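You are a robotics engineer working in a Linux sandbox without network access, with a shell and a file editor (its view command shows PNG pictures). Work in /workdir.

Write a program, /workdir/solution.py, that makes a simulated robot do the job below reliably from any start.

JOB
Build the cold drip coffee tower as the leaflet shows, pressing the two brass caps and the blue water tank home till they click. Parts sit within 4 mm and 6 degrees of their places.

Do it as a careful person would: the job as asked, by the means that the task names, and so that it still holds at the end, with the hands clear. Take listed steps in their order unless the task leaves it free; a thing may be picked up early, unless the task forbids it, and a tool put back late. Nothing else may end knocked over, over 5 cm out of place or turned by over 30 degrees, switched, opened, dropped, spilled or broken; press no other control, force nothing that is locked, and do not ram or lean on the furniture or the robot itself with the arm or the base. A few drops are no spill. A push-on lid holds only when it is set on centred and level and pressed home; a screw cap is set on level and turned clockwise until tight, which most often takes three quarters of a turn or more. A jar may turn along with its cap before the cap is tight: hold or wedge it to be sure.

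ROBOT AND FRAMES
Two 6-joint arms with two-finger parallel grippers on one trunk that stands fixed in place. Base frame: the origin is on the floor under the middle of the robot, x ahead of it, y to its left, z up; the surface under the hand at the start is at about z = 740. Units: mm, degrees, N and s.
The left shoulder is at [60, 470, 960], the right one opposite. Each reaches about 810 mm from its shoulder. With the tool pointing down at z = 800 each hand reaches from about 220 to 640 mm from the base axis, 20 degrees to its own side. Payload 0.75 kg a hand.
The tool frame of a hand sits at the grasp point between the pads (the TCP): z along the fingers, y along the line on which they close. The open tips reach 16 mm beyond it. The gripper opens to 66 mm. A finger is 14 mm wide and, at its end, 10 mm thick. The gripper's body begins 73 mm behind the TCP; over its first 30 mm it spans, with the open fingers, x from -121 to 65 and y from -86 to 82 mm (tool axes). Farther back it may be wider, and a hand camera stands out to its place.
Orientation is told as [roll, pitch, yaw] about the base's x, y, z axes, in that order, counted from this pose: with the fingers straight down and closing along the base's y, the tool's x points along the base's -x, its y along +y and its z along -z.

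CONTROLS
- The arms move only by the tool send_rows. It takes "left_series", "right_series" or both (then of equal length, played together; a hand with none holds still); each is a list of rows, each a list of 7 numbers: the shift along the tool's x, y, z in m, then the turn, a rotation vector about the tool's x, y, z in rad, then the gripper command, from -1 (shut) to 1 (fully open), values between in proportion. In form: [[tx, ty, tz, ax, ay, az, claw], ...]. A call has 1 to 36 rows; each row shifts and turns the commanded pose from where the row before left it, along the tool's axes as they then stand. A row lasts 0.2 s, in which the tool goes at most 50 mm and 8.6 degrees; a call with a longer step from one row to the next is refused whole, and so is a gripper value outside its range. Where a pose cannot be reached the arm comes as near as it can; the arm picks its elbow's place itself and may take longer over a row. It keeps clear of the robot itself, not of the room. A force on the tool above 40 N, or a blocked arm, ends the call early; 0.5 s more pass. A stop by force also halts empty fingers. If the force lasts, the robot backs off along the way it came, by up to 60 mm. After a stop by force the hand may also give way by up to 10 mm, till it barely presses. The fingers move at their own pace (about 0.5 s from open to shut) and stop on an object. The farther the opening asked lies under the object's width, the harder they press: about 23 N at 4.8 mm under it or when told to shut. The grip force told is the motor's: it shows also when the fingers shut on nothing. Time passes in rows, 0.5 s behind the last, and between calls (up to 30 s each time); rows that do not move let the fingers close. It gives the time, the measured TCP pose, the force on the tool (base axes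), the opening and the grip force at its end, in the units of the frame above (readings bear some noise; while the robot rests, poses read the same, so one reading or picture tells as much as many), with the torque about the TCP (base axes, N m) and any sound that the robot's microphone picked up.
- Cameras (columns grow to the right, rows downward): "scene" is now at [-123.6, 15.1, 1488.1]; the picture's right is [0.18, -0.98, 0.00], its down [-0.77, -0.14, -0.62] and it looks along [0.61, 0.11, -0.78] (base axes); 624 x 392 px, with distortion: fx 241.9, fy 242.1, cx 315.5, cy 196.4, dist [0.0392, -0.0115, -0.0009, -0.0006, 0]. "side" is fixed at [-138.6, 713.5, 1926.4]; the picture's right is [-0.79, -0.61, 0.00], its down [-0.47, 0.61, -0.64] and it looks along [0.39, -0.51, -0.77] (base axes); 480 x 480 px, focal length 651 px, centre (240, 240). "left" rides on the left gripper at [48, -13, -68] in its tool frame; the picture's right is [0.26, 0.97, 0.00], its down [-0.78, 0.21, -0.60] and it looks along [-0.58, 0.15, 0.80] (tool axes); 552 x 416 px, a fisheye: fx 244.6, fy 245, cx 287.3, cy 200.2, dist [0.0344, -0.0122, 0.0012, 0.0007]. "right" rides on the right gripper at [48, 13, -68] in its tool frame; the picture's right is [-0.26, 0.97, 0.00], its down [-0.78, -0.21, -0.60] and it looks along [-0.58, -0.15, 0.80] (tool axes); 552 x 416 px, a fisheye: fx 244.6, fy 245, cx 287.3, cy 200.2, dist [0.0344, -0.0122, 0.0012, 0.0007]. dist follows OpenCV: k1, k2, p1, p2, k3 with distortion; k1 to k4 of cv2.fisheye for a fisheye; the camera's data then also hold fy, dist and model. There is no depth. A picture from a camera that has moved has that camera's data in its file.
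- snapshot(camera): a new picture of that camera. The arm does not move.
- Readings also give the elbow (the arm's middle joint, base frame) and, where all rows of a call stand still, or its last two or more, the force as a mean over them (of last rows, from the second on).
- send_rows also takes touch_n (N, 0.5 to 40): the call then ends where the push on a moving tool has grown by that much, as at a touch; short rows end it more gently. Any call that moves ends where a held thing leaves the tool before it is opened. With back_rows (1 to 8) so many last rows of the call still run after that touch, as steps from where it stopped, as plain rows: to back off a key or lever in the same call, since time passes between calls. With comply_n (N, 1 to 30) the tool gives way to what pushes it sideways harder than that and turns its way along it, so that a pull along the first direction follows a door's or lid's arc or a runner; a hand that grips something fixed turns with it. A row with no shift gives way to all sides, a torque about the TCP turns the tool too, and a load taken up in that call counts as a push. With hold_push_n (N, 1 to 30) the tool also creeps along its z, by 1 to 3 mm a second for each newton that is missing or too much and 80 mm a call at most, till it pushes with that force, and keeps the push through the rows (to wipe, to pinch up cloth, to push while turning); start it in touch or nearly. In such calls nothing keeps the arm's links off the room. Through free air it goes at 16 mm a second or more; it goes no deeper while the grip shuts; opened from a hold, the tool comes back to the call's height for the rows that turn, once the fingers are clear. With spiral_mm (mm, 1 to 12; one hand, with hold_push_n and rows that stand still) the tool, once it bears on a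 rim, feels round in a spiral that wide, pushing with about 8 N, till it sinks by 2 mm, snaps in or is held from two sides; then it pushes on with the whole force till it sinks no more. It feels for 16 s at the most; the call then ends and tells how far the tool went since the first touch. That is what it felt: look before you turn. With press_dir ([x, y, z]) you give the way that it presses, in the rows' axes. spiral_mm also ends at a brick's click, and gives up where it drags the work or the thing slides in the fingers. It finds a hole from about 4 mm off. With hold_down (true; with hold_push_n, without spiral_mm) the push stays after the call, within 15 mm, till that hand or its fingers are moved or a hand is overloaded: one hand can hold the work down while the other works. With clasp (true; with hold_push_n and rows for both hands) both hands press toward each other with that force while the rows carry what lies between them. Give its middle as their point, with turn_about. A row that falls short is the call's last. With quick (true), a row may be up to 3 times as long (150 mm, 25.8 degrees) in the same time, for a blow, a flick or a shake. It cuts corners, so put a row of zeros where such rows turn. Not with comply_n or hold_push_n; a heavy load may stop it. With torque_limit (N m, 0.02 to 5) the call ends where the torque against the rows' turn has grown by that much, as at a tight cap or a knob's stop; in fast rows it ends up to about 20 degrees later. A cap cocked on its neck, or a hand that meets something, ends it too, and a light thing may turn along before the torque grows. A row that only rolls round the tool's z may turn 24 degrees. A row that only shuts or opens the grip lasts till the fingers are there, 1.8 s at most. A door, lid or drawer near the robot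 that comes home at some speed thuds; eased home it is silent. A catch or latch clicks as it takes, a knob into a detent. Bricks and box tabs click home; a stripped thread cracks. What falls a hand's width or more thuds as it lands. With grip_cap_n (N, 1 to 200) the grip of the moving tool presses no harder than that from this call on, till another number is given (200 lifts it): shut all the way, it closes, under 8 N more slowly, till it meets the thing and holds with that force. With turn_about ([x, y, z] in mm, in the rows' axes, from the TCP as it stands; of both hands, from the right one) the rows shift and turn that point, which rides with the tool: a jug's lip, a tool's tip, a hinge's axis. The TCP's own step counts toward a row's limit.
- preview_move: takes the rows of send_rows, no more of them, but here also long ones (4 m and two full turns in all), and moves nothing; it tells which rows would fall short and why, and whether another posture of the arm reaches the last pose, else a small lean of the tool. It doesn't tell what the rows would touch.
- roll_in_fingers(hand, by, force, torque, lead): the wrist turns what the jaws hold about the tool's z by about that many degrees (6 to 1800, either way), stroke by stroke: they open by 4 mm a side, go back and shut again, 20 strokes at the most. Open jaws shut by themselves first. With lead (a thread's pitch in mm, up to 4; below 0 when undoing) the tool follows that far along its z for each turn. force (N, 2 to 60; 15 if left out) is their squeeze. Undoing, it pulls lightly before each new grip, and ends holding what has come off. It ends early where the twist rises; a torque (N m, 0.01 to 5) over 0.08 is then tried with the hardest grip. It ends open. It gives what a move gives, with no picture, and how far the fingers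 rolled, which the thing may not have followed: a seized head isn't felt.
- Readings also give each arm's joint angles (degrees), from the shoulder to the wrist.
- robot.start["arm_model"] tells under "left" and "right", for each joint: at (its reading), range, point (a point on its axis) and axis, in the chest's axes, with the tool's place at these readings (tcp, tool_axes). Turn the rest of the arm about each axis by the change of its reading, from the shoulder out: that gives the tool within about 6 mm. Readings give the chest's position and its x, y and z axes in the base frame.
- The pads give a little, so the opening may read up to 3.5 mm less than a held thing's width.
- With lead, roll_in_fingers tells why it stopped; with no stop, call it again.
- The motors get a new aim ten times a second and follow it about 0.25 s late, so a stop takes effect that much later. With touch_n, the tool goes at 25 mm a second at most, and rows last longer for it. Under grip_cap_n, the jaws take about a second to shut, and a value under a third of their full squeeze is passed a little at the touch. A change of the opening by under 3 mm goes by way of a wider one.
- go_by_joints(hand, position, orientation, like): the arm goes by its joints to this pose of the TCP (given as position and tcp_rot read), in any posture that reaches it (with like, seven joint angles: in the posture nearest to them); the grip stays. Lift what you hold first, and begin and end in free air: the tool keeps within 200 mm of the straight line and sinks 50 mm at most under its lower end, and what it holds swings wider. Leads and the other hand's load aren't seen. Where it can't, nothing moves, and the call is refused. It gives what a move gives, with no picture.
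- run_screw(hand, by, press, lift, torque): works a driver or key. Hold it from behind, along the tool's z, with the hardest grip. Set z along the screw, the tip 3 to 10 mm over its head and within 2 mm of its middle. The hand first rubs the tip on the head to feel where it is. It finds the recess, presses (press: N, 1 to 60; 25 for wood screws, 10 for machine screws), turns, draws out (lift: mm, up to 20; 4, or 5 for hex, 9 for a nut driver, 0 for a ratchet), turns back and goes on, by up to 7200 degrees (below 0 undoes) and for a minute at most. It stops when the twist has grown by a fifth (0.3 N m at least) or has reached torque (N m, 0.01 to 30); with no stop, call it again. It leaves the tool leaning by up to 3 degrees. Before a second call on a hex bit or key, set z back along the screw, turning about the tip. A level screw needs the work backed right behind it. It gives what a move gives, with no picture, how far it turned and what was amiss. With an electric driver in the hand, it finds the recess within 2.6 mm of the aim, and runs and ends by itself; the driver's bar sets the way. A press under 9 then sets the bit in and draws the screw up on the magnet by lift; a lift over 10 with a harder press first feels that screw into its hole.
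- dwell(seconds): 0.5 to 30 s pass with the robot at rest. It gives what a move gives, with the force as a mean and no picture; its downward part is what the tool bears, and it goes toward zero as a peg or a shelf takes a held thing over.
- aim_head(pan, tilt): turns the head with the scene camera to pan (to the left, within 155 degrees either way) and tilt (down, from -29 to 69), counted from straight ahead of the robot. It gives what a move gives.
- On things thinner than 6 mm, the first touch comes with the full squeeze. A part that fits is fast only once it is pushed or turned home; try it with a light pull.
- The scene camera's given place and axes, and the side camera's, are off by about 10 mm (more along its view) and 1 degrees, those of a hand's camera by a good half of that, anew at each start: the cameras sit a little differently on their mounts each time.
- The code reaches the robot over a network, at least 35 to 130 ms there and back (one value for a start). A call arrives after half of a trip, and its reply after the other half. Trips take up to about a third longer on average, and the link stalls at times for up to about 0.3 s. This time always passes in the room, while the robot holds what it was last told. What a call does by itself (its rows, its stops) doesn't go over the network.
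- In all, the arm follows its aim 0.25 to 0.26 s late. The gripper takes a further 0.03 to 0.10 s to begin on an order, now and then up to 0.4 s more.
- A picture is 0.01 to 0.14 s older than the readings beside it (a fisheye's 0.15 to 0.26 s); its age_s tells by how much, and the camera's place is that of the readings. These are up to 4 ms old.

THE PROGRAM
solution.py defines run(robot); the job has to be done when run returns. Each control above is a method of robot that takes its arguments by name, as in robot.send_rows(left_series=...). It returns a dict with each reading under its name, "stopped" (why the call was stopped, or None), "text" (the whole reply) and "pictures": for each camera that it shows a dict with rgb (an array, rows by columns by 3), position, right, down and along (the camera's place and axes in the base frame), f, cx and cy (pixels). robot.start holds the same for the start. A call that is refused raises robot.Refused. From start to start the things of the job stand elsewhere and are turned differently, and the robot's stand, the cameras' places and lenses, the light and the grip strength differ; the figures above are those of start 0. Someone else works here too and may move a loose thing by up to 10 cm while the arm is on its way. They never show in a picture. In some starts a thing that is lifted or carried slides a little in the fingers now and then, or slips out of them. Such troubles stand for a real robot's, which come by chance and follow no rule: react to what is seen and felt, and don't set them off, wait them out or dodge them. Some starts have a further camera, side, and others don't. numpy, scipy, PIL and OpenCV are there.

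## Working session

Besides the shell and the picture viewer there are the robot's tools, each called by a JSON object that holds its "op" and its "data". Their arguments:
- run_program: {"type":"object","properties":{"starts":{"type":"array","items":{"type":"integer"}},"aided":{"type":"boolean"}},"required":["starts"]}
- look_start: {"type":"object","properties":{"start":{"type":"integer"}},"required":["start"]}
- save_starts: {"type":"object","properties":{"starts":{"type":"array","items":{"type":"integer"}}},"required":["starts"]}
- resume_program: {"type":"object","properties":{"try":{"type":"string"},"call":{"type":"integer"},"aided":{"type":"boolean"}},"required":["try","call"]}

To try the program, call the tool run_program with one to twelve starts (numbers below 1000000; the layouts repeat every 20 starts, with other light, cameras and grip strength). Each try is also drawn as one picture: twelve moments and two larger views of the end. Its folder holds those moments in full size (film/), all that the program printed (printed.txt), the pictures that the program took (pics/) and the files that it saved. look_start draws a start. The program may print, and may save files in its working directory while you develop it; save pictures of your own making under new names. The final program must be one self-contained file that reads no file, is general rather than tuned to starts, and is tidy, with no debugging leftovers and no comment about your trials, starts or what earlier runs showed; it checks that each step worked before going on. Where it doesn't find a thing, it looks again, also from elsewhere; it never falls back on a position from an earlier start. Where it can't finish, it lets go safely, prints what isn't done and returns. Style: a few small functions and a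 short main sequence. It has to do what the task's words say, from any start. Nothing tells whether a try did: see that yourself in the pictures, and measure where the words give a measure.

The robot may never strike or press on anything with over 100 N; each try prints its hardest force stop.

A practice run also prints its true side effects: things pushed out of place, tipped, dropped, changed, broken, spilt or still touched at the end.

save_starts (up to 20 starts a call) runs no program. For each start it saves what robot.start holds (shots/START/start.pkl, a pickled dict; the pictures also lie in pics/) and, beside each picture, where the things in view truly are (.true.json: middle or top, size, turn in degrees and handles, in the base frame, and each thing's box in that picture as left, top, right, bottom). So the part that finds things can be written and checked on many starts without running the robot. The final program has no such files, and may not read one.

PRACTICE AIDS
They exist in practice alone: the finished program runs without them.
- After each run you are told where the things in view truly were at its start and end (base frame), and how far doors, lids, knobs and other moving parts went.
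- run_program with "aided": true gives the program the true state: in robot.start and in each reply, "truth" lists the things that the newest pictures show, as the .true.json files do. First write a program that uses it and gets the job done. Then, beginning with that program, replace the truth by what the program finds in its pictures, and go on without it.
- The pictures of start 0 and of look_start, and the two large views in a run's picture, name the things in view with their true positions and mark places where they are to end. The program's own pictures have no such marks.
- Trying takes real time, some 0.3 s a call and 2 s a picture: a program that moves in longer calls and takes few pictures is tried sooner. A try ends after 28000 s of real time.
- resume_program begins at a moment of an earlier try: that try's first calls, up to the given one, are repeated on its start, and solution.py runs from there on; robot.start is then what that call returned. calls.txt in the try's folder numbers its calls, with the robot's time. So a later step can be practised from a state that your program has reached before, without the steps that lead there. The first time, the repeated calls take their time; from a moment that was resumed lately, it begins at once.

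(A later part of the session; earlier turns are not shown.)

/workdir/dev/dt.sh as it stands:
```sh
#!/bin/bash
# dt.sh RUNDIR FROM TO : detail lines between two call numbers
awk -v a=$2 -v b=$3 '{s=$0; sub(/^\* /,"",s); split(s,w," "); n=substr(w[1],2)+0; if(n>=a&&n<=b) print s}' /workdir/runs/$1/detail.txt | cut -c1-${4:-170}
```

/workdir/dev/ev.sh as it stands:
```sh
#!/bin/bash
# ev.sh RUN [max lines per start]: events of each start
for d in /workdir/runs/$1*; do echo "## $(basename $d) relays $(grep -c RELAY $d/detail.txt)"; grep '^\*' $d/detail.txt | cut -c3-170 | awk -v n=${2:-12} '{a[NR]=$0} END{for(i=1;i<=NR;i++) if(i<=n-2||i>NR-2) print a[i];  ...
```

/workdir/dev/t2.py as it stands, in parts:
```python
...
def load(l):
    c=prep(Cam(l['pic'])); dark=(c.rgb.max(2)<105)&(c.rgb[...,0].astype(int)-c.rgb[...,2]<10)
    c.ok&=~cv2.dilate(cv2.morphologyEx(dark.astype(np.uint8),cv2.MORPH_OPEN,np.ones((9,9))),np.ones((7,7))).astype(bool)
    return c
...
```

{"op": "run_program", "data": {"starts": [256,257,259,268,267,262,263,258], "aided": true}}

```text
start 256: the program ran to its end; ended at 1416 s after 871 calls; force stops 0; side effects: none; picture: runs/037_start256/film.png
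truly, at the start (base frame, mm): coffee tower base middle [366.0, -5.0, 759.0], turned 106.0 degrees; dark tower post middle [556.0, 327.0, 811.0], turned -90.0 degrees; pale tower post middle [556.0, 211.0, 802.0], turned -90.0 degrees; dark tower post middle [556.0, 269.0, 811.0], turned -90.0 degrees; pale tower post middle [556.0, 153.0, 802.0], turned -90.0 degrees; dark tower shelf middle [493.0, -334.0, 758.0], turned -69.0 degrees; pale tower shelf middle [578.0, -302.0, 758.0], turned -69.0 degrees; small glass beaker middle [401.0, 187.0, 775.0], turned 157.0 degrees; amber coffee funnel middle [512.0, -12.0, 770.0], turned -66.0 degrees; steel filter disc middle [679.0, 182.0, 754.0], turned 96.0 degrees; white drip dish middle [600.0, 53.0, 748.0], turned -3.0 degrees; brass drip nozzle middle [366.0, -208.0, 757.0], turned -122.0 degrees; wooden tank lid middle [440.0, 303.0, 753.0], turned -55.0 degrees; brass post cap middle [459.0, -204.0, 750.0], turned -75.0 degrees; brass post cap middle [586.0, -79.0, 750.0], turned 131.0 degrees; blue water tank middle [290.0, -383.0, 776.0], turned -142.0 degrees
truly, at the end (base frame, mm): coffee tower base middle [366.0, -5.0, 759.0], turned 106.0 degrees; dark tower post middle [346.0, 64.0, 819.0], turned -93.0 degrees; pale tower post middle [346.0, 64.0, 911.0], turned -95.0 degrees; dark tower post middle [386.0, -75.0, 819.0], turned -94.0 degrees; pale tower post middle [386.0, -75.0, 911.0], turned -116.0 degrees; dark tower shelf middle [366.0, -5.0, 856.0], turned 106.0 degrees; pale tower shelf middle [367.0, -5.0, 946.0], turned -74.0 degrees; small glass beaker middle [367.0, -5.0, 795.0], turned 140.0 degrees; amber coffee funnel middle [367.0, -4.0, 873.0], turned -50.0 degrees; steel filter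 disc middle [368.0, -3.0, 880.0], turned 84.0 degrees; white drip dish middle [367.0, -4.0, 904.0], turned -26.0 degrees; brass drip nozzle middle [367.0, -4.0, 949.0], turned -116.0 degrees; wooden tank lid middle [367.0, -5.0, 1033.0], turned -70.0 degrees; brass post cap middle [346.0, 63.0, 960.0], turned -55.0 degrees; brass post cap middle [386.0, -75.0, 960.0], turned 147.0 degrees; blue water tank middle [367.0, -4.0, 991.0], turned 167.0 degrees

start 257: the program ran to its end; ended at 1591 s after 966 calls; force stops 0; side effects: none; picture: runs/037_start257/film.png
truly, at the start (base frame, mm): coffee tower base middle [500.0, -135.0, 759.0], turned -180.0 degrees; dark tower post middle [657.0, 242.0, 811.0], turned -73.0 degrees; pale tower post middle [691.0, 131.0, 802.0], turned -73.0 degrees; dark tower post middle [674.0, 187.0, 811.0], turned -73.0 degrees; pale tower post middle [708.0, 76.0, 802.0], turned -73.0 degrees; dark tower shelf middle [497.0, -353.0, 758.0], turned -91.0 degrees; pale tower shelf middle [587.0, -354.0, 758.0], turned -91.0 degrees; small glass beaker middle [321.0, -118.0, 775.0], turned 83.0 degrees; amber coffee funnel middle [402.0, 274.0, 770.0], turned 119.0 degrees; steel filter disc middle [528.0, 173.0, 754.0], turned 35.0 degrees; white drip dish middle [294.0, 311.0, 748.0], turned -18.0 degrees; brass drip nozzle middle [339.0, 29.0, 757.0], turned 7.0 degrees; wooden tank lid middle [654.0, 427.0, 753.0], turned 44.0 degrees; brass post cap middle [424.0, -231.0, 750.0], turned 8.0 degrees; brass post cap middle [604.0, 5.0, 750.0], turned 170.0 degrees; blue water tank middle [326.0, -409.0, 776.0], turned -38.0 degrees
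truly, at the end (base frame, mm): coffee tower base middle [500.0, -135.0, 759.0], turned -180.0 degrees; dark tower post middle [428.0, -135.0, 819.0], turned -98.0 degrees; pale tower post middle [428.0, -135.0, 911.0], turned -102.0 degrees; dark tower post middle [572.0, -134.0, 819.0], turned -142.0 degrees; pale tower post middle [572.0, -134.0, 911.0], turned 117.0 degrees; dark tower shelf middle [501.0, -135.0, 856.0], turned -180.0 degrees; pale tower shelf middle [500.0, -134.0, 945.0], turned -180.0 degrees; small glass beaker middle [501.0, -136.0, 795.0], turned 66.0 degrees; amber coffee funnel middle [502.0, -135.0, 873.0], turned -41.0 degrees; steel filter disc middle [501.0, -137.0, 880.0], turned -16.0 degrees; white drip dish middle [502.0, -136.0, 904.0], turned -146.0 degrees; brass drip nozzle middle [501.0, -134.0, 948.0], turned -10.0 degrees; wooden tank lid middle [500.0, -133.0, 1033.0], turned -47.0 degrees; brass post cap middle [428.0, -135.0, 960.0], turned -179.0 degrees; brass post cap middle [572.0, -134.0, 960.0], turned -124.0 degrees; blue water tank middle [501.0, -134.0, 991.0], turned -81.0 degrees

start 259: the program ran to its end; ended at 1014 s after 571 calls; force stops 0; side effects: none; picture: runs/037_start259/film.png
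truly, at the start (base frame, mm): coffee tower base middle [444.0, -105.0, 759.0], turned -89.0 degrees; dark tower post middle [540.0, 239.0, 811.0], turned -88.0 degrees; pale tower post middle [543.0, 123.0, 802.0], turned -88.0 degrees; dark tower post middle [541.0, 181.0, 811.0], turned -88.0 degrees; pale tower post middle [545.0, 65.0, 802.0], turned -88.0 degrees; dark tower shelf middle [476.0, -368.0, 758.0], turned -90.0 degrees; pale tower shelf middle [566.0, -368.0, 758.0], turned -90.0 degrees; small glass beaker middle [321.0, 34.0, 775.0], turned -157.0 degrees; amber coffee funnel middle [637.0, 6.0, 770.0], turned 56.0 degrees; steel filter disc middle [589.0, 343.0, 754.0], turned -9.0 degrees; white drip dish middle [449.0, 73.0, 748.0], turned 130.0 degrees; brass drip nozzle middle [298.0, -490.0, 757.0], turned -175.0 degrees; wooden tank lid middle [665.0, 135.0, 753.0], turned 42.0 degrees; brass post cap middle [542.0, -144.0, 750.0], turned 39.0 degrees; brass post cap middle [583.0, -189.0, 750.0], turned 106.0 degrees; blue water tank middle [314.0, -129.0, 776.0], turned -63.0 degrees
truly, at the end (base frame, mm): coffee tower base middle [444.0, -105.0, 759.0], turned -89.0 degrees; dark tower post middle [442.0, -33.0, 819.0], turned -91.0 degrees; pale tower post middle [442.0, -33.0, 911.0], turned -88.0 degrees; dark tower post middle [446.0, -177.0, 819.0], turned -24.0 degrees; pale tower post middle [446.0, -176.0, 911.0], turned -36.0 degrees; dark tower shelf middle [444.0, -105.0, 856.0], turned -88.0 degrees; pale tower shelf middle [444.0, -105.0, 945.0], turned -89.0 degrees; small glass beaker middle [444.0, -104.0, 795.0], turned -179.0 degrees; amber coffee funnel middle [445.0, -105.0, 873.0], turned 7.0 degrees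; steel filter disc middle [446.0, -106.0, 880.0], turned -87.0 degrees; white drip dish middle [446.0, -105.0, 904.0], turned 97.0 degrees; brass drip nozzle middle [445.0, -105.0, 948.0], turned -125.0 degrees; wooden tank lid middle [445.0, -104.0, 1033.0], turned 44.0 degrees; brass post cap middle [446.0, -176.0, 960.0], turned -38.0 degrees; brass post cap middle [442.0, -33.0, 960.0], turned 123.0 degrees; blue water tank middle [445.0, -105.0, 991.0], turned -74.0 degrees

start 268: the program ran to its end; ended at 3668 s after 2547 calls; force stops 0; side effects: none; picture: runs/037_start268/film.png
truly, at the start (base frame, mm): coffee tower base middle [420.0, -103.0, 759.0], turned 82.0 degrees; dark tower post middle [616.0, 314.0, 811.0], turned -74.0 degrees; pale tower post middle [648.0, 202.0, 802.0], turned -74.0 degrees; dark tower post middle [632.0, 258.0, 811.0], turned -74.0 degrees; pale tower post middle [663.0, 147.0, 802.0], turned -74.0 degrees; dark tower shelf middle [485.0, -367.0, 758.0], turned -95.0 degrees; pale tower shelf middle [575.0, -376.0, 758.0], turned -95.0 degrees; small glass beaker middle [365.0, 147.0, 775.0], turned 152.0 degrees; amber coffee funnel middle [397.0, 331.0, 770.0], turned 145.0 degrees; steel filter disc middle [377.0, 55.0, 754.0], turned 123.0 degrees; white drip dish middle [465.0, 206.0, 748.0], turned -13.0 degrees; brass drip nozzle middle [309.0, -119.0, 757.0], turned 59.0 degrees; wooden tank lid middle [561.0, 46.0, 753.0], turned 178.0 degrees; brass post cap middle [341.0, -488.0, 750.0], turned -37.0 degrees; brass post cap middle [564.0, -28.0, 750.0], turned 150.0 degrees; blue water tank middle [291.0, -296.0, 776.0], turned -40.0 degrees
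truly, at the end (base frame, mm): coffee tower base middle [420.0, -103.0, 759.0], turned 82.0 degrees; dark tower post middle [430.0, -32.0, 819.0], turned -105.0 degrees; pale tower post middle [430.0, -32.0, 911.0], turned -104.0 degrees; dark tower post middle [410.0, -175.0, 819.0], turned 19.0 degrees; pale tower post middle [409.0, -174.0, 911.0], turned -62.0 degrees; dark tower shelf middle [420.0, -103.0, 856.0], turned -98.0 degrees; pale tower shelf middle [421.0, -103.0, 945.0], turned -98.0 degrees; small glass beaker middle [420.0, -102.0, 795.0], turned 62.0 degrees; amber coffee funnel middle [421.0, -103.0, 873.0], turned 10.0 degrees; steel filter disc middle [421.0, -104.0, 880.0], turned 153.0 degrees; white drip dish middle [420.0, -104.0, 904.0], turned -121.0 degrees; brass drip nozzle middle [421.0, -102.0, 948.0], turned -72.0 degrees; wooden tank lid middle [421.0, -103.0, 1033.0], turned -165.0 degrees; brass post cap middle [430.0, -32.0, 960.0], turned 88.0 degrees; brass post cap middle [409.0, -174.0, 960.0], turned 53.0 degrees; blue water tank middle [421.0, -102.0, 991.0], turned -39.0 degrees

start 267: the program ran to its end; ended at 1066 s after 630 calls; force stops 0; side effects: none; picture: runs/037_start267/film.png
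truly, at the start (base frame, mm): coffee tower base middle [457.0, -102.0, 759.0], turned -162.0 degrees; dark tower post middle [485.0, 223.0, 811.0], turned -125.0 degrees; pale tower post middle [419.0, 128.0, 802.0], turned -125.0 degrees; dark tower post middle [452.0, 175.0, 811.0], turned -125.0 degrees; pale tower post middle [386.0, 80.0, 802.0], turned -125.0 degrees; dark tower shelf middle [496.0, -371.0, 758.0], turned -92.0 degrees; pale tower shelf middle [586.0, -374.0, 758.0], turned -92.0 degrees; small glass beaker middle [598.0, 172.0, 775.0], turned -78.0 degrees; amber coffee funnel middle [296.0, -33.0, 770.0], turned 93.0 degrees; steel filter disc middle [578.0, 358.0, 754.0], turned 108.0 degrees; white drip dish middle [638.0, 61.0, 748.0], turned -53.0 degrees; brass drip nozzle middle [302.0, -421.0, 757.0], turned -179.0 degrees; wooden tank lid middle [410.0, 324.0, 753.0], turned 91.0 degrees; brass post cap middle [427.0, 11.0, 750.0], turned 162.0 degrees; brass post cap middle [558.0, 55.0, 750.0], turned 35.0 degrees; blue water tank middle [391.0, -484.0, 776.0], turned 73.0 degrees
truly, at the end (base frame, mm): coffee tower base middle [457.0, -102.0, 759.0], turned -162.0 degrees; dark tower post middle [526.0, -80.0, 819.0], turned -59.0 degrees; pale tower post middle [389.0, -125.0, 911.0], turned -137.0 degrees; dark tower post middle [389.0, -125.0, 819.0], turned -71.0 degrees; pale tower post middle [526.0, -80.0, 911.0], turned -146.0 degrees; dark tower shelf middle [458.0, -102.0, 856.0], turned -162.0 degrees; pale tower shelf middle [458.0, -103.0, 945.0], turned -162.0 degrees; small glass beaker middle [458.0, -103.0, 795.0], turned -34.0 degrees; amber coffee funnel middle [458.0, -101.0, 873.0], turned 44.0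 degrees; steel filter disc middle [457.0, -102.0, 880.0], turned 12.0 degrees; white drip dish middle [459.0, -101.0, 904.0], turned -78.0 degrees; brass drip nozzle middle [457.0, -103.0, 948.0], turned -142.0 degrees; wooden tank lid middle [456.0, -104.0, 1033.0], turned -179.0 degrees; brass post cap middle [526.0, -80.0, 960.0], turned -162.0 degrees; brass post cap middle [389.0, -125.0, 960.0], turned 33.0 degrees; blue water tank middle [457.0, -103.0, 991.0], turned 114.0 degrees

start 262: the program ran to its end; ended at 973 s after 586 calls; force stops 0; side effects: none; picture: runs/037_start262/film.png
truly, at the start (base frame, mm): coffee tower base middle [536.0, -26.0, 759.0], turned 87.0 degrees; dark tower post middle [664.0, 318.0, 811.0], turned -90.0 degrees; pale tower post middle [663.0, 202.0, 802.0], turned -90.0 degrees; dark tower post middle [663.0, 260.0, 811.0], turned -90.0 degrees; pale tower post middle [662.0, 144.0, 802.0], turned -90.0 degrees; dark tower shelf middle [480.0, -345.0, 758.0], turned -87.0 degrees; pale tower shelf middle [570.0, -340.0, 758.0], turned -87.0 degrees; small glass beaker middle [429.0, 243.0, 775.0], turned -88.0 degrees; amber coffee funnel middle [509.0, 401.0, 770.0], turned 64.0 degrees; steel filter disc middle [413.0, 79.0, 754.0], turned 26.0 degrees; white drip dish middle [407.0, -48.0, 748.0], turned -135.0 degrees; brass drip nozzle middle [304.0, -147.0, 757.0], turned -41.0 degrees; wooden tank lid middle [325.0, 264.0, 753.0], turned -134.0 degrees; brass post cap middle [421.0, -188.0, 750.0], turned -24.0 degrees; brass post cap middle [325.0, -378.0, 750.0], turned 104.0 degrees; blue water tank middle [287.0, -66.0, 776.0], turned -26.0 degrees
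truly, at the end (base frame, mm): coffee tower base middle [536.0, -26.0, 759.0], turned 87.0 degrees; dark tower post middle [540.0, 46.0, 819.0], turned -97.0 degrees; pale tower post middle [540.0, 45.0, 911.0], turned -96.0 degrees; dark tower post middle [532.0, -98.0, 819.0], turned -64.0 degrees; pale tower post middle [532.0, -98.0, 911.0], turned -79.0 degrees; dark tower shelf middle [536.0, -26.0, 856.0], turned -93.0 degrees; pale tower shelf middle [537.0, -26.0, 945.0], turned -93.0 degrees; small glass beaker middle [537.0, -27.0, 795.0], turned -14.0 degrees; amber coffee funnel middle [535.0, -26.0, 873.0], turned 115.0 degrees; steel filter disc middle [535.0, -25.0, 880.0], turned 12.0 degrees; white drip dish middle [535.0, -26.0, 904.0], turned -175.0 degrees; brass drip nozzle middle [537.0, -25.0, 948.0], turned -132.0 degrees; wooden tank lid middle [537.0, -26.0, 1033.0], turned -31.0 degrees; brass post cap middle [540.0, 45.0, 960.0], turned -125.0 degrees; brass post cap middle [532.0, -98.0, 960.0], turned -170.0 degrees; blue water tank middle [537.0, -25.0, 991.0], turned -145.0 degrees

start 263: the program ran to its end; ended at 1111 s after 646 calls; force stops 0; side effects: none; picture: runs/037_start263/film.png
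truly, at the start (base frame, mm): coffee tower base middle [431.0, -85.0, 759.0], turned 108.0 degrees; dark tower post middle [579.0, 371.0, 811.0], turned -119.0 degrees; pale tower post middle [523.0, 269.0, 802.0], turned -119.0 degrees; dark tower post middle [551.0, 320.0, 811.0], turned -119.0 degrees; pale tower post middle [496.0, 218.0, 802.0], turned -119.0 degrees; dark tower shelf middle [469.0, -316.0, 758.0], turned -96.0 degrees; pale tower shelf middle [558.0, -326.0, 758.0], turned -96.0 degrees; small glass beaker middle [482.0, 103.0, 775.0], turned 5.0 degrees; amber coffee funnel middle [339.0, 415.0, 770.0], turned -98.0 degrees; steel filter disc middle [312.0, 279.0, 754.0], turned -18.0 degrees; white drip dish middle [385.0, 276.0, 748.0], turned 95.0 degrees; brass drip nozzle middle [291.0, 4.0, 757.0], turned 1.0 degrees; wooden tank lid middle [333.0, 170.0, 753.0], turned 106.0 degrees; brass post cap middle [588.0, -44.0, 750.0], turned 158.0 degrees; brass post cap middle [595.0, -92.0, 750.0], turned 96.0 degrees; blue water tank middle [365.0, -487.0, 776.0], turned -175.0 degrees
truly, at the end (base frame, mm): coffee tower base middle [431.0, -85.0, 759.0], turned 108.0 degrees; dark tower post middle [453.0, -154.0, 819.0], turned -72.0 degrees; pale tower post middle [409.0, -16.0, 911.0], turned -106.0 degrees; dark tower post middle [409.0, -17.0, 819.0], turned 154.0 degrees; pale tower post middle [453.0, -154.0, 911.0], turned 141.0 degrees; dark tower shelf middle [431.0, -85.0, 856.0], turned -72.0 degrees; pale tower shelf middle [431.0, -85.0, 945.0], turned -72.0 degrees; small glass beaker middle [431.0, -86.0, 795.0], turned -35.0 degrees; amber coffee funnel middle [432.0, -86.0, 873.0], turned -49.0 degrees; steel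 filter disc middle [432.0, -85.0, 880.0], turned 63.0 degrees; white drip dish middle [432.0, -85.0, 904.0], turned 170.0 degrees; brass drip nozzle middle [431.0, -85.0, 948.0], turned 1.0 degrees; wooden tank lid middle [431.0, -84.0, 1033.0], turned 85.0 degrees; brass post cap middle [453.0, -154.0, 960.0], turned 135.0 degrees; brass post cap middle [409.0, -16.0, 960.0], turned 67.0 degrees; blue water tank middle [431.0, -85.0, 991.0], turned -117.0 degrees

start 258: the program ran to its end; ended at 1322 s after 860 calls; force stops 0; side effects: none; picture: runs/037_start258/film.png
truly, at the start (base frame, mm): coffee tower base middle [446.0, -71.0, 759.0], turned 14.0 degrees; dark tower post middle [642.0, 202.0, 811.0], turned -94.0 degrees; pale tower post middle [634.0, 86.0, 802.0], turned -94.0 degrees; dark tower post middle [638.0, 144.0, 811.0], turned -94.0 degrees; pale tower post middle [629.0, 29.0, 802.0], turned -94.0 degrees; dark tower shelf middle [490.0, -395.0, 758.0], turned -87.0 degrees; pale tower shelf middle [580.0, -390.0, 758.0], turned -87.0 degrees; small glass beaker middle [422.0, 350.0, 775.0], turned -96.0 degrees; amber coffee funnel middle [410.0, 77.0, 770.0], turned -83.0 degrees; steel filter disc middle [347.0, 298.0, 754.0], turned -8.0 degrees; white drip dish middle [653.0, 299.0, 748.0], turned -124.0 degrees; brass drip nozzle middle [411.0, -528.0, 757.0], turned 18.0 degrees; wooden tank lid middle [550.0, 86.0, 753.0], turned 95.0 degrees; brass post cap middle [284.0, -371.0, 750.0], turned 105.0 degrees; brass post cap middle [321.0, -276.0, 750.0], turned -6.0 degrees; blue water tank middle [326.0, -364.0, 773.0], turned 93.0 degrees
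truly, at the end (base frame, mm): coffee tower base middle [446.0, -71.0, 759.0], turned 14.0 degrees; dark tower post middle [376.0, -88.0, 819.0], turned -83.0 degrees; pale tower post middle [376.0, -89.0, 911.0], turned -86.0 degrees; dark tower post middle [516.0, -53.0, 819.0], turned -125.0 degrees; pale tower post middle [516.0, -54.0, 911.0], turned -88.0 degrees; dark tower shelf middle [447.0, -70.0, 856.0], turned -166.0 degrees; pale tower shelf middle [446.0, -71.0, 946.0], turned -166.0 degrees; small glass beaker middle [446.0, -71.0, 795.0], turned 151.0 degrees; amber coffee funnel middle [447.0, -70.0, 873.0], turned -100.0 degrees; steel filter disc middle [446.0, -69.0, 880.0], turned -128.0 degrees; white drip dish middle [448.0, -70.0, 904.0], turned -167.0 degrees; brass drip nozzle middle [411.0, -528.0, 757.0], turned 18.0 degrees; wooden tank lid middle [550.0, 86.0, 753.0], turned 95.0 degrees; brass post cap middle [284.0, -371.0, 750.0], turned 105.0 degrees; brass post cap middle [376.0, -89.0, 960.0], turned 3.0 degrees; blue water tank middle [326.0, -364.0, 773.0], turned 93.0 degrees
```

```bash
cd /workdir; cp -r src src_037; dev/ev.sh 037 14; ls runs/037_start258 | head -40 | tr '\n' ' '; for d in runs/037*; do echo $d $(grep -c snap $d/detail.txt) $(grep -c ' pop' $d/detail.txt); done
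```

```text
## 037_start256 relays 0
c49 found filter e[5. 3.9 0.] lean 0.0/0 foot 0
c307 PRINT funnel: the hand did not come down on it
c352 PRINT funnel: the hand did not come down on it
c391 PRINT funnel: the hand did not come down on it
c440 TEXT left hand out of reach, approached as far as the arm can: row 1 (row 1: joint 2 at its end (1 is at the shoulder); short by 10.0 mm and 0.0 degrees)
c441 PRINT filter: the hand fell short
c871 END looks 332 t1416.4 wall 1641 cpu 100 mem 532
## 037_start257 relays 5
c756 TEXT right hand out of reach, approached as far as the arm can: row 2 (row 2: the arm would meet the robot's body; short by 15.0 mm and 0.0 degrees)
c757 PRINT cap: the hand fell short
c759 TEXT right hand out of reach, approached as far as the arm can: row 3 (row 3: the arm would meet the robot's body; short by 3.0 mm and 0.0 degrees)
c966 END looks 368 t1591.4 wall 1943 cpu 105 mem 500
## 037_start258 relays 0
c47 found cap e[3.1 2.4 0.] lean 0.0/0 foot 0
c57 found tank e[3. 2. 1.5] lean 40.3/39 foot -16
c153 MOVED pale post [633. 87. 802.] -> [635. 91. 802.] tilt 0
c580 MOVED pale post [379. -85. 912.] -> [376. -89. 911.] tilt 0
c857 MOVED pale shelf [449. -68. 946.] -> [446. -71. 946.] tilt 0
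c858 PRINT Not done: cap, nozzle, tank, lid (the cap could not be brought to its place).
c860 END looks 252 t1322.0 wall 1620 cpu 78 mem 542
## 037_start259 relays 1
c571 END looks 228 t1014.3 wall 1167 cpu 78 mem 461
## 037_start262 relays 0
c586 END looks 221 t973.4 wall 1148 cpu 71 mem 352
## 037_start263 relays 0
c141 L61 seat l j0.2/0.0 dark post 0.58/274 d11.2/5.8 e[9.5 -0.6 5.1] lean 6.7/0 foot 20 off [6.9 -10.2 6.] mis 18.0 op 19.6 F[-4. 4. 7.]
c646 END looks 262 t1110.5 wall 1320 cpu 81 mem 468
## 037_start267 relays 1
c43 MOVED beaker [598. 172. 775.] -> [568. 223. 775.] tilt 0
c43 PRINT beaker: it is not where it was
c62 found beaker e[2. 5.8 0.] lean 0.0/0 foot 0
c630 END looks 258 t1066.3 wall 1263 cpu 83 mem 515
## 037_start268 relays 0
c48 found dark post e[1.1 -3. -11.5] lean 0.0/0 foot 12
c56 found dark post e[-0.7 -2.2 -11.5] lean 0.0/0 foot 12
c106 found pale post e[-4.2 -4.6 0.] lean 0.0/0 foot 12
c156 found pale post e[-2.5 -4.9 0.] lean 0.0/0 foot 12
c225 PRINT dark post: the hand has no room there
c830 MOVED pale post [431. -32. 911.] -> [433. -29. 917.] tilt 1
c830 MOVED pale shelf [421. -103. 946.] -> [423. -100. 949.] tilt 2
c839 MOVED pale post [434. -28. 915.] -> [431. -32. 911.] tilt 0
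c839 MOVED pale post [413. -171. 912.] -> [410. -175. 911.] tilt 0
c839 MOVED pale shelf [424. -99. 948.] -> [421. -104. 946.] tilt 0
c839 MOVED funnel [424. -101. 874.] -> [421. -104. 873.] tilt 0
c839 MOVED filter [425. -101. 881.] -> [422. -104. 880.] tilt 0
...
c2515 PRINT lid: the hand did not come down on it
c2547 END looks 576 t3667.5 wall 4922 cpu 166 mem 600
calls.txt ck138_darkpost.pkl ck170_darkshelf.pkl ck206_funnel.pkl ck234_filter.pkl ck250_enterfilter.pkl ck262_dish.pkl ck291_palepost.pkl ck319_palepost.pkl ck351_paleshelf.pkl ck367_enterpaleshelf.pkl ck57_beaker.pkl ck743_cap.pkl ck772_entercap.pkl ck858_cap.pkl ck88_darkpost.pkl detail.txt events.pkl film film.png log.pkl pics printed.txt shots0.pkl shots1.pkl shots2.pkl solution.py runs/037_start256 3 0
runs/037_start257 3 0
runs/037_start258 1 0
runs/037_start259 3 0
runs/037_start262 3 0
runs/037_start263 3 0
runs/037_start267 3 0
runs/037_start268 3 0
```

```bash
cd /workdir; grep -E '^\*|==|take ' runs/037_start268/detail.txt | cut -c1-130 | grep -v 'MOVED' | head -90
```

```text
* c48 found dark post e[1.1 -3. -11.5] lean 0.0/0 foot 12
* c56 found dark post e[-0.7 -2.2 -11.5] lean 0.0/0 foot 12
* c106 found pale post e[-4.2 -4.6 0.] lean 0.0/0 foot 12
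* c156 found pale post e[-2.5 -4.9 0.] lean 0.0/0 foot 12
c156 == beaker t383.0 cpu52
c156 take beaker right cost 0.9 at [364.4 145.1 739.6] lean 0 hand tilt 35/35
c167 L72 take r j0.5/0.2 beaker 0.57/835 d2.3/1.0 e[-0.6 -1.7 -2.8] lean 1.7/1 foot 43 rel [-3.7 -0.2 -3.1] [-0.3 1.3 0.3] op 55.6
c185 == dark post t434.1 cpu55
c185 take dark post left cost 0.1 at [617.8 310.1 741.] lean 0 hand tilt 20/20
c198 L85 take l j2.1/0.3 dark post 0.75/386 d3.7/0.6 e[0.3 -1.3 -8.2] lean 0.8/0 foot 61 rel [0.5 0.2 -5.3] [0.2 -0.6 -0.2] op 19.
c214 == dark post t487.7 cpu59
c214 take dark post left cost 5.9 at [632.2 252.7 741.7] lean 0 hand tilt 50/50
c225 L97 take l j0.8/0.3 dark post 0.88/277 d3.4/1.0 e[-2.7 -7.6 -9.7] lean 1.2/0 foot 61 rel [-2.1 -0. -2.3] [0.2 -0.8 0.1] op 19
* c225 PRINT dark post: the hand has no room there
c250 take dark post right cost 0.0 at [316.5 -2.5 740.2] lean 0 hand tilt 14/14
c265 L114 take r j1.9/0.2 dark post 0.83/333 d3.1/0.5 e[-1.3 -1.2 -2.4] lean 0.1/1 foot 50 rel [-0.3 -0.2 0.1] [0. -0.3 0.] op 20.
c288 == dark shelf t620.4 cpu67
c288 take dark shelf right cost 4.3 at [480.2 -369. 753.8] lean 0 hand tilt 0/0
c296 L127 take r j1.8/0.2 dark shelf 0.90/422 d2.5/0.1 e[-5.4 -1.2 -1.3] lean 0.3/0 foot 59 rel [-3.1 -0.1 -1.2] [-0.1 0.1 -0.3] o
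c321 == funnel t686.7 cpu70
c321 take funnel left cost 1.3 at [398. 325.8 738.5] lean 0 hand tilt 35/35
c332 L143 take l j0.0/0.0 funnel 0.82/453 d1.0/0.2 e[-1.5 -3.2 -3.6] lean 0.4/0 foot 42 rel [2.1 0.2 -2.6] [0.4 0.4 -0.3] op 51.1 
c356 == filter t750.8 cpu73
c356 take filter right cost 0.3 at [375.9 52.2 741.] lean 0 hand tilt 24/24
c366 L157 take r j2.7/0.1 filter 0.65/205 d2.4/0.5 e[-0.4 -2.8 -1.3] lean 0.3/0 foot 31 rel [3. 0.1 0.5] [0.2 -0.5 -0.3] op 10.4 F
c382 == dish t796.0 cpu76
c382 take dish left cost 5.6 at [463.9 200.4 739.3] lean 0 hand tilt 35/35
c393 L169 take l j0.0/0.0 dish 0.77/278 d1.1/0.3 e[-1.2 -5.2 -2.4] lean 0.4/0 foot 26 rel [-0.6 -0. 0.5] [-0.5 0.2 0.2] op 53.8 F[
c411 == pale post t846.3 cpu79
c411 take pale post left cost 0.1 at [646.5 199.6 752.] lean 0 hand tilt 26/26
c421 L181 take l j0.8/0.1 pale post 0.71/374 d1.2/0.8 e[-0.1 -4. -3.4] lean 0.3/1 foot 59 rel [2.3 0. -1.1] [-0.1 -0.6 -0.2] op 20
c437 == pale post t890.4 cpu82
c437 take pale post left cost 4.5 at [662.8 141. 752.] lean 0 hand tilt 53/53
c447 L193 take l j1.1/0.2 pale post 0.79/248 d1.5/0.2 e[0.3 -4.7 -1.7] lean 0.6/1 foot 57 rel [-0.3 0.1 -0.4] [0.2 0.1 0.1] op 19.
c477 == pale shelf t962.7 cpu86
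c477 take pale shelf right cost 4.4 at [569.4 -379.1 753.6] lean 0 hand tilt 0/0
c486 L209 take r j0.2/0.1 pale shelf 0.90/378 d0.8/0.2 e[-5.6 -3.6 -2.4] lean 0.5/0 foot 49 rel [0.8 0. -0.1] [0.5 0.4 -0.2] op 55
c581 == cap t1106.0 cpu91
c581 take cap right cost 7.8 at [335.3 -490.1 740.1] lean 0 hand tilt 11/11
c598 L235 take r j0.0/0.0 cap 0.70/140 d0.6/0.2 e[-8.1 -2.3 -1.8] lean 0.3/0 foot 33 rel [1.3 -0.2 -1.] [-0.5 0.2 -0.2] op 21.1 F[
c840 == cap t1436.2 cpu102
c840 take cap right cost 12.9 at [561.4 -32.4 739.1] lean 0 hand tilt 50/50
c857 L283 take r j1.6/0.0 cap 0.66/130 d1.8/0.5 e[-0.2 -5.9 -2.6] lean 1.4/1 foot 20 rel [2.9 -0.1 1.3] [-0.4 -0.1 0.1] op 20.8 F[
c1536 == nozzle t2357.9 cpu124
c1536 take nozzle right cost 4.4 at [307. -121.2 740.2] lean 0 hand tilt 1/1
* c1579 PRINT nozzle: the hand did not come down on it
c1581 take nozzle right cost 4.4 at [307.1 -121.3 740.3] lean 0 hand tilt 1/1
* c1605 PRINT nozzle: the hand did not come down on it
c1607 take nozzle right cost 4.6 at [309.6 -122.1 740.4] lean 0 hand tilt 4/4
* c1627 PRINT nozzle: the hand did not come down on it
c1629 take nozzle right cost 4.4 at [306.9 -121.3 740.4] lean 0 hand tilt 1/1
c1645 L428 take r j0.6/0.1 nozzle 0.84/182 d0.4/0.1 e[-2.8 -5.3 -2.1] lean 3.0/2 foot 7 rel [-0. -0.1 0.9] [-0.3 -0.3 0.1] op 35.1
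c1826 == tank t2731.2 cpu137
c1826 take tank right cost 0.0 at [287.5 -298.8 740.7] lean 0 hand tilt 8/8
* c1857 PRINT tank: the hand did not come down on it
c1859 take tank right cost 0.0 at [287.3 -298.6 740.6] lean 0 hand tilt 8/8
c1874 L473 take r j1.9/0.2 tank 0.75/568 d2.4/0.2 e[-5.3 -3.6 0.7] lean 1.2/1 foot 37 rel [1.1 -0.1 -1.2] [0. 0.4 0.3] op 56.8 F[1
c2491 == lid t3575.4 cpu161
c2491 take lid left cost 4.0 at [560. 41.2 738.2] lean 0 hand tilt 47/47
* c2515 PRINT lid: the hand did not come down on it
c2517 take lid left cost 4.0 at [561.5 42.1 738.2] lean 0 hand tilt 47/47
c2528 L567 take l j0.6/0.1 lid 0.67/356 d1.0/0.1 e[1. -4.5 -2.4] lean 1.7/2 foot 17 rel [0.9 0. 1.1] [0.1 0.2 -0.3] op 16.6 F[12. 
* c2547 END looks 576 t3667.5 wall 4922 cpu 166 mem 600
```

```bash
cd /workdir; dev/dt.sh 037_start258 367 460 150 | sed 's/pale shelf //' | head -60; dev/dt.sh 037_start258 853 860
```

```text
c367 L160 change_view l j1.3/0.2 0.73/178 d1.0/0.1 e[3.2 -1.2 0.5] lean 3.4/3 foot 240 off [-0.4 4.1 44.1] mis 4.5
c372 L161 line_up r j0.2/0.1 0.89/382 d0.4/0.1 e[2.7 -1.1 2.1] lean 2.0/2 foot 224 off [0.6 0.2 27.6] mis 0.7 op 55.2 F[5. 4. 2.]
c373 L162 line_up l j0.0/0.0 0.76/198 d0.9/0.3 e[2.7 -1.3 1.3] lean 2.3/2 foot 223 off [0.7 0.4 26.8] mis 1.0
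c386 L163 line_up r j0.2/0.1 0.90/385 d0.2/0.1 e[3.2 -2.3 0.2] lean 2.4/2 foot 222 off [0.2 0.6 24.7] mis 0.7 op 55.2 F[1. 2. 0.]
c387 L164 line_up l j0.1/0.0 0.77/195 d0.2/0.0 e[3.4 -2.3 0.1] lean 2.4/2 foot 222 off [-0. 0.6 24.6] mis 0.6
c400 L165 line_up r j0.1/0.0 0.90/377 d0.1/0.1 e[3.1 -2.1 1.2] lean 1.7/1 foot 225 off [0.3 0.4 26.7] mis 0.5 op 55.2 F[-4. -5. -4.]
c401 L166 line_up l j0.2/0.0 0.77/195 d0.2/0.0 e[3.2 -2.3 0.] lean 1.7/1 foot 225 off [0.2 0.6 26.5] mis 0.6
c403 L167 enter r j0.1/0.0 0.89/378 d0.1/0.0 e[3.6 -1.4 -0.1] lean 0.9/0 foot 213 off [-1.5 -0.9 13.4] mis 1.8 op 55.2 F[-1. -1. 2.]
c405 L168 seat r j0.1/0.0 0.89/369 d0.1/0.2 e[4. -1.4 0.1] lean 0.4/0 foot 210 off [-1.9 -0.8 9.6] mis 2.1 op 55.2 F[-9. -8. 8.]
c409 L169 change_view r j0.7/0.1 0.89/387 d0.8/0.1 e[3.6 -1.2 -1.6] lean 2.9/3 foot 236 off [-1.7 -0.4 37.8] mis 1.7 op 55.2 F[6. 5. -1.]
c410 L170 change_view l j1.1/0.2 0.76/221 d1.4/0.2 e[3.2 -1.6 -0.3] lean 2.8/3 foot 236 off [-1.2 -0.1 39.2] mis 1.2
c425 L171 line_up r j0.2/0.0 0.90/389 d0.2/0.1 e[3.2 -1.4 0.4] lean 2.4/2 foot 224 off [-1.3 -1.1 26.9] mis 1.7 op 55.2 F[-8. -8. -5.]
c426 L172 line_up l j0.2/0.0 0.74/220 d0.2/0.1 e[3.2 -1.5 -0.4] lean 2.4/2 foot 224 off [-1.3 -0.9 27.1] mis 1.6
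c439 L173 line_up r j0.0/0.0 0.90/383 d0.1/0.1 e[3.3 -1.5 -0.1] lean 2.3/2 foot 226 off [-0.3 -1.1 28.4] mis 1.3 op 55.2 F[-8. -9. -6.]
c440 L174 line_up l j0.2/0.0 0.76/220 d0.2/0.1 e[3.2 -1.6 0.1] lean 2.2/2 foot 226 off [-0.2 -1. 28.6] mis 1.1
c445 L175 line_up r j0.0/0.0 0.90/383 d0.1/0.1 e[4. -1.6 0.2] lean 2.0/2 foot 224 off [0.3 -0.1 25.7] mis 0.4 op 55.2 F[-4. -4. -3.]
c446 L176 line_up l j0.1/0.0 0.72/220 d0.1/0.0 e[3.9 -1.6 0.2] lean 2.0/2 foot 224 off [0.3 -0. 25.7] mis 0.4
c448 L177 enter r j0.3/0.1 0.89/385 d0.4/0.0 e[3.4 -1.9 1.9] lean 1.4/1 foot 211 off [-1.4 -1.3 13.4] mis 2.1 op 55.2 F[-2. -1. 2.]
c450 L178 seat r j0.2/0.0 0.88/379 d0.3/0.7 e[2.8 -1.4 1.3] lean 0.4/0 foot 210 off [-2.2 -2.7 10.8] mis 3.8 op 55.2 F[-10. -10. 7.]
c454 L179 change_view r j0.4/0.1 0.90/379 d0.5/0.0 e[3.8 -1.4 -0.3] lean 2.8/2 foot 232 off [-1.3 -2.1 35.1] mis 2.8 op 55.2 F[6. 7. -2.]
c455 L180 change_view l j1.2/0.2 0.68/194 d0.4/0.1 e[3.8 -1.6 0.1] lean 2.7/2 foot 232 off [-1.2 -2. 35.5] mis 2.7
c853 L249 seat r j1.2/0.1 cap 0.69/118 d0.7/0.1 e[2.6 -2.5 -0.7] lean 2.4/1 foot 210 off [3.6 2.7 0.4] mis 6.5 op 20.5 F[-5. -5. 11.]
c857 MOVED pale shelf [449. -68. 946.] -> [446. -71. 946.] tilt 0
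c857 L250 check r j2.0/0.1 cap 0.79/124 d2.3/0.2 e[3.8 -0.2 -0.3] lean 2.9/0 foot 210 off [0.5 0.6 -0.3] mis 3.4 op 43.6 F[-9. -12. -4.]
c858 L251 check l j0.2/0.0 cap 0.44/45 d1.0/0.1 e[3.6 -0.6 0.6] lean 2.9/0 foot 210 off [0.2 0.3 0.6] mis 2.9
c858 == cap t1309.8 cpu76
c858 PRINT Not done: cap, nozzle, tank, lid (the cap could not be brought to its place).
c858 leave left [-0.2 -0.1 0.3 0.2 -1.5 -4.5], right [-0.7 0.2 0.1 1.1 -0.1 -0.4]
c860 END looks 252 t1322.0 wall 1620 cpu 78 mem 542
```

```bash
cd /workdir; export OPENBLAS_NUM_THREADS=1; cat > dev/t_d.py <<'E'
import pickle,sys,numpy as np
np.set_printoptions(precision=1,suppress=True,linewidth=200)
L=pickle.load(open(f'/workdir/runs/{sys.argv[1]}/log.pkl','rb')); D=np.pi/180; p=None; n=0
for i,l in enumerate(L):
    if l['h']!=sys.argv[2]: continue
    if p is not None and l['fn'] in('enter',) and int(sys.argv[3])<=l['n']<=int(sys.argv[4]):
        print(l['n'],'w',l['ways'].astype(int),'dcmd',((l['command']-p['command'])/D)[1],'dread',(l['read']-p['read'])/D,'lead0',(p['command']-p['read'])[:5]/D,'lead1',(l['command']-l['read'])[:5]/D); q=l['q']
    p=l
print(q/D)
E
python3 dev/t_d.py 037_start258 right 367 860; python3 dev/t_d.py 037_start268 right 477 2500 | head -24
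```

```text
403 w [-1  1  1 -1 -1  1] dcmd 2.7488458535714466 dread [ 0.   1.4  0.   0.1 -0.6  0. ] lead0 [-0.1 -1.4 -1.  -0.  -0. ] lead1 [-0.1 -0.1 -1.  -0.1  0.5]
448 w [-1  1  1 -1 -1  1] dcmd 2.7689125561346843 dread [ 0.   1.5  0.1 -0.  -0.7  0. ] lead0 [-0.1 -1.3 -1.3 -0.   0.1] lead1 [-0.1 -0.  -1.4 -0.   0.8]
477 w [-1  1  1 -1 -1  1] dcmd 2.90237131618589 dread [ 0.   1.5  0.1 -0.1 -0.9  0. ] lead0 [-0.1 -1.3 -1.1 -0.  -0.1] lead1 [-0.1  0.1 -1.2  0.1  0.8]
538 w [-1  1  1 -1 -1  1] dcmd 2.483135865406992 dread [ 0.   1.3 -0.   0.   0.   0. ] lead0 [-0.2 -1.4 -1.5 -0.   1. ] lead1 [-0.2 -0.3 -1.5 -0.   0.9]
661 w [-1  1  1 -1 -1  1] dcmd 2.969379181684765 dread [-0.   0.7  0.4  0.1 -0.9 -0. ] lead0 [-0.4 -1.3 -2.1  0.2  0.9] lead1 [-0.3  1.  -2.5  0.2  1.8]
736 w [-1  1  1 -1 -1  1] dcmd 2.7358644297331227 dread [ 0.   0.8  0.4  0.  -0.   0.1] lead0 [-0.1 -1.5 -2.4  0.1  1.7] lead1 [-0.2  0.4 -2.8  0.1  1.7]
850 w [-1  1  1  1 -1  1] dcmd 1.915349885390174 dread [ 0.   0.2  0.2  0.  -0.9  0. ] lead0 [-0.3 -1.2 -2.1  0.1  0.8] lead1 [-0.3  0.5 -2.3  0.   1.7]
[50.6 28.9 64.2 -1.  83.9  0.5]
556 w [ 1  1  1  1 -1  1] dcmd 2.773500989327217 dread [-0.   1.7  0.1 -0.1 -0.4  0. ] lead0 [-0.1 -1.3 -1.  -0.1  0.5] lead1 [-0.1 -0.2 -1.1  0.   0.9]
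673 w [-1  1  1  1 -1 -1] dcmd 1.342769465122905 dread [-0.   0.   0.1 -0.1 -0.1 -0. ] lead0 [-0.  -1.4 -2.1  0.1  1.2] lead1 [-0.  -0.  -2.2  0.2  1.3]
688 w [-1  1  1  1 -1 -1] dcmd 1.231172246368326 dread [-0.  -0.   0.3 -0.2 -0.   0. ] lead0 [ 0.  -1.5 -1.7 -0.   1.1] lead1 [ 0.  -0.3 -2.   0.2  1.2]
758 w [-1  1  1  1 -1 -1] dcmd 0.6094797345340036 dread [ 0.  -0.1 -0.   0.   0.1 -0. ] lead0 [ 0.  -1.1 -2.5  0.2  1.6] lead1 [ 0.  -0.5 -2.5  0.2  1.6]
833 w [-1 -1  1  1 -1 -1] dcmd 0.577933551853854 dread [-0.   0.   0.1  0.  -0.8 -0. ] lead0 [-0.  -1.3 -2.6  0.1  0.7] lead1 [-0.  -0.7 -2.7  0.1  1.5]
894 w [ 1  1  1 -1 -1  1] dcmd 1.5771354655521914 dread [-0.   0.4  0.4  0.1 -0.4 -0. ] lead0 [-0.1 -1.2 -1.3  0.1  0.4] lead1 [-0.1 -0.  -1.7  0.   0.8]
977 w [ 1  1  1 -1 -1  1] dcmd 0.9866796330203437 dread [-0.   0.1 -0.  -0.2 -0.7  0.1] lead0 [ 0.  -1.2 -1.5  0.   0.3] lead1 [ 0.  -0.3 -1.5  0.2  1. ]
1039 w [ 1  1  1 -1 -1  1] dcmd 1.9184239181048108 dread [-0.   0.9  0.1 -0.2 -0.3  0.3] lead0 [-0.  -1.2 -1.4 -0.   0.6] lead1 [ 0.  -0.2 -1.5  0.2  0.9]
1051 w [ 1  1  1 -1 -1  1] dcmd 1.957890443219606 dread [-0.   0.5  0.5 -0.8 -0.4  0.7] lead0 [ 0.  -1.2 -1.  -0.2  0.7] lead1 [ 0.   0.3 -1.5  0.6  1.1]
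1107 w [ 1  1  1 -1 -1  1] dcmd 1.2154156194272419 dread [-0.   0.3  0.1 -0.2 -0.5  0.1] lead0 [ 0.1 -1.2 -1.6  0.1  0.8] lead1 [ 0.1 -0.3 -1.6  0.4  1.2]
1182 w [ 1  1  1 -1 -1  1] dcmd 1.7978914567691295 dread [-0.   0.4  0.2 -0.6 -0.4 -0.1] lead0 [ 0.2 -1.3 -1.3  0.1  1.1] lead1 [ 0.3  0.  -1.5  0.7  1.5]
1269 w [ 1  1  1 -1 -1  1] dcmd -0.32627147834959325 dread [ 0.   0.  -0.  -0.   0.1 -0.3] lead0 [ 0.2 -1.3 -1.2  0.2  1.1] lead1 [ 0.2 -1.6 -1.2  0.3  1.1]
1352 w [ 1  1  1 -1 -1  1] dcmd -0.010306476132124825 dread [ 0.   0.  -0.  -0.1 -0.5  0.4] lead0 [ 0.3 -1.5 -0.9  0.3  0.9] lead1 [ 0.3 -1.5 -0.9  0.4  1.3]
1439 w [ 1  1  1 -1 -1  1] dcmd -0.5738862116464803 dread [-0.  -0.   0.  -0.1 -0.3 -0.2] lead0 [ 0.5 -1.6 -0.8  0.2  1.1] lead1 [ 0.5 -2.2 -0.8  0.3  1.4]
1526 w [ 1  1  1 -1 -1  1] dcmd -1.3701752791369535 dread [ 0.   0.  -0.  -0.1 -0.2 -0.1] lead0 [ 0.6 -1.9 -0.7  0.1  0.8] lead1 [ 0.6 -3.3 -0.7  0.2  1.1]
1732 w [ 1  1  1  1 -1 -1] dcmd -0.45701757376555263 dread [ 0.  -0.1  0.1 -0.2 -0.4 -0. ] lead0 [ 0.3 -1.9 -1.2  0.   1.3] lead1 [ 0.3 -2.2 -1.3  0.2  1.7]
1819 w [ 1 -1  1  1 -1 -1] dcmd -0.6305715210523972 dread [ 0.   0.  -0.1 -0.  -0.3  0. ] lead0 [ 0.3 -1.8 -0.8  0.2  1. ] lead1 [ 0.3 -2.5 -0.7  0.3  1.2]
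1961 w [ 1  1  1 -1 -1  1] dcmd 0.6247691500733518 dread [-0.   0.   0.2 -0.  -0.9 -0. ] lead0 [ 0.5 -1.5 -1.8  0.   1.4] lead1 [ 0.5 -0.9 -2.   0.   2.3]
2047 w [ 1  1  1 -1 -1  1] dcmd 0.555178207096966 dread [-0.   0.  -0.   0.1 -0.3  0. ] lead0 [ 0.5 -1.5 -2.6  0.   2.1] lead1 [ 0.5 -0.9 -2.6 -0.1  2.5]
2134 w [ 1  1  1 -1 -1  1] dcmd -0.10683162521541892 dread [-0.  -0.   0.  -0.1 -0.2  0. ] lead0 [ 0.5 -1.6 -2.   0.1  1.9] lead1 [ 0.5 -1.7 -2.   0.2  2.1]
2221 w [ 1  1  1 -1 -1  1] dcmd 0.693617552777446 dread [-0.   0.3  0.1 -0.1 -0.5 -0. ] lead0 [ 0.4 -1.6 -2.3  0.1  2. ] lead1 [ 0.4 -1.1 -2.4  0.2  2.5]
2308 w [ 1  1  1 -1 -1  1] dcmd 0.7502026557926744 dread [ 0.1  0.1 -0.  -0.1 -0.4 -0. ] lead0 [ 0.5 -2.  -1.8 -0.1  1.8] lead1 [ 0.4 -1.4 -1.7  0.   2.3]
2395 w [ 1  1  1 -1 -1  1] dcmd 0.08509016331275934 dread [ 0.   0.  -0.  -0.1 -0.3  0. ] lead0 [ 0.5 -1.8 -2.2  0.1  2.1] lead1 [ 0.5 -1.7 -2.1  0.2  2.4]
2482 w [ 1 -1  1 -1 -1  1] dcmd -1.3097649788163774 dread [-0.  -0.  -0.  -0.1 -0.2 -0. ] lead0 [ 0.6 -1.9 -2.3  0.1  2.1] lead1 [ 0.7 -3.2 -2.3  0.2  2.3]
```

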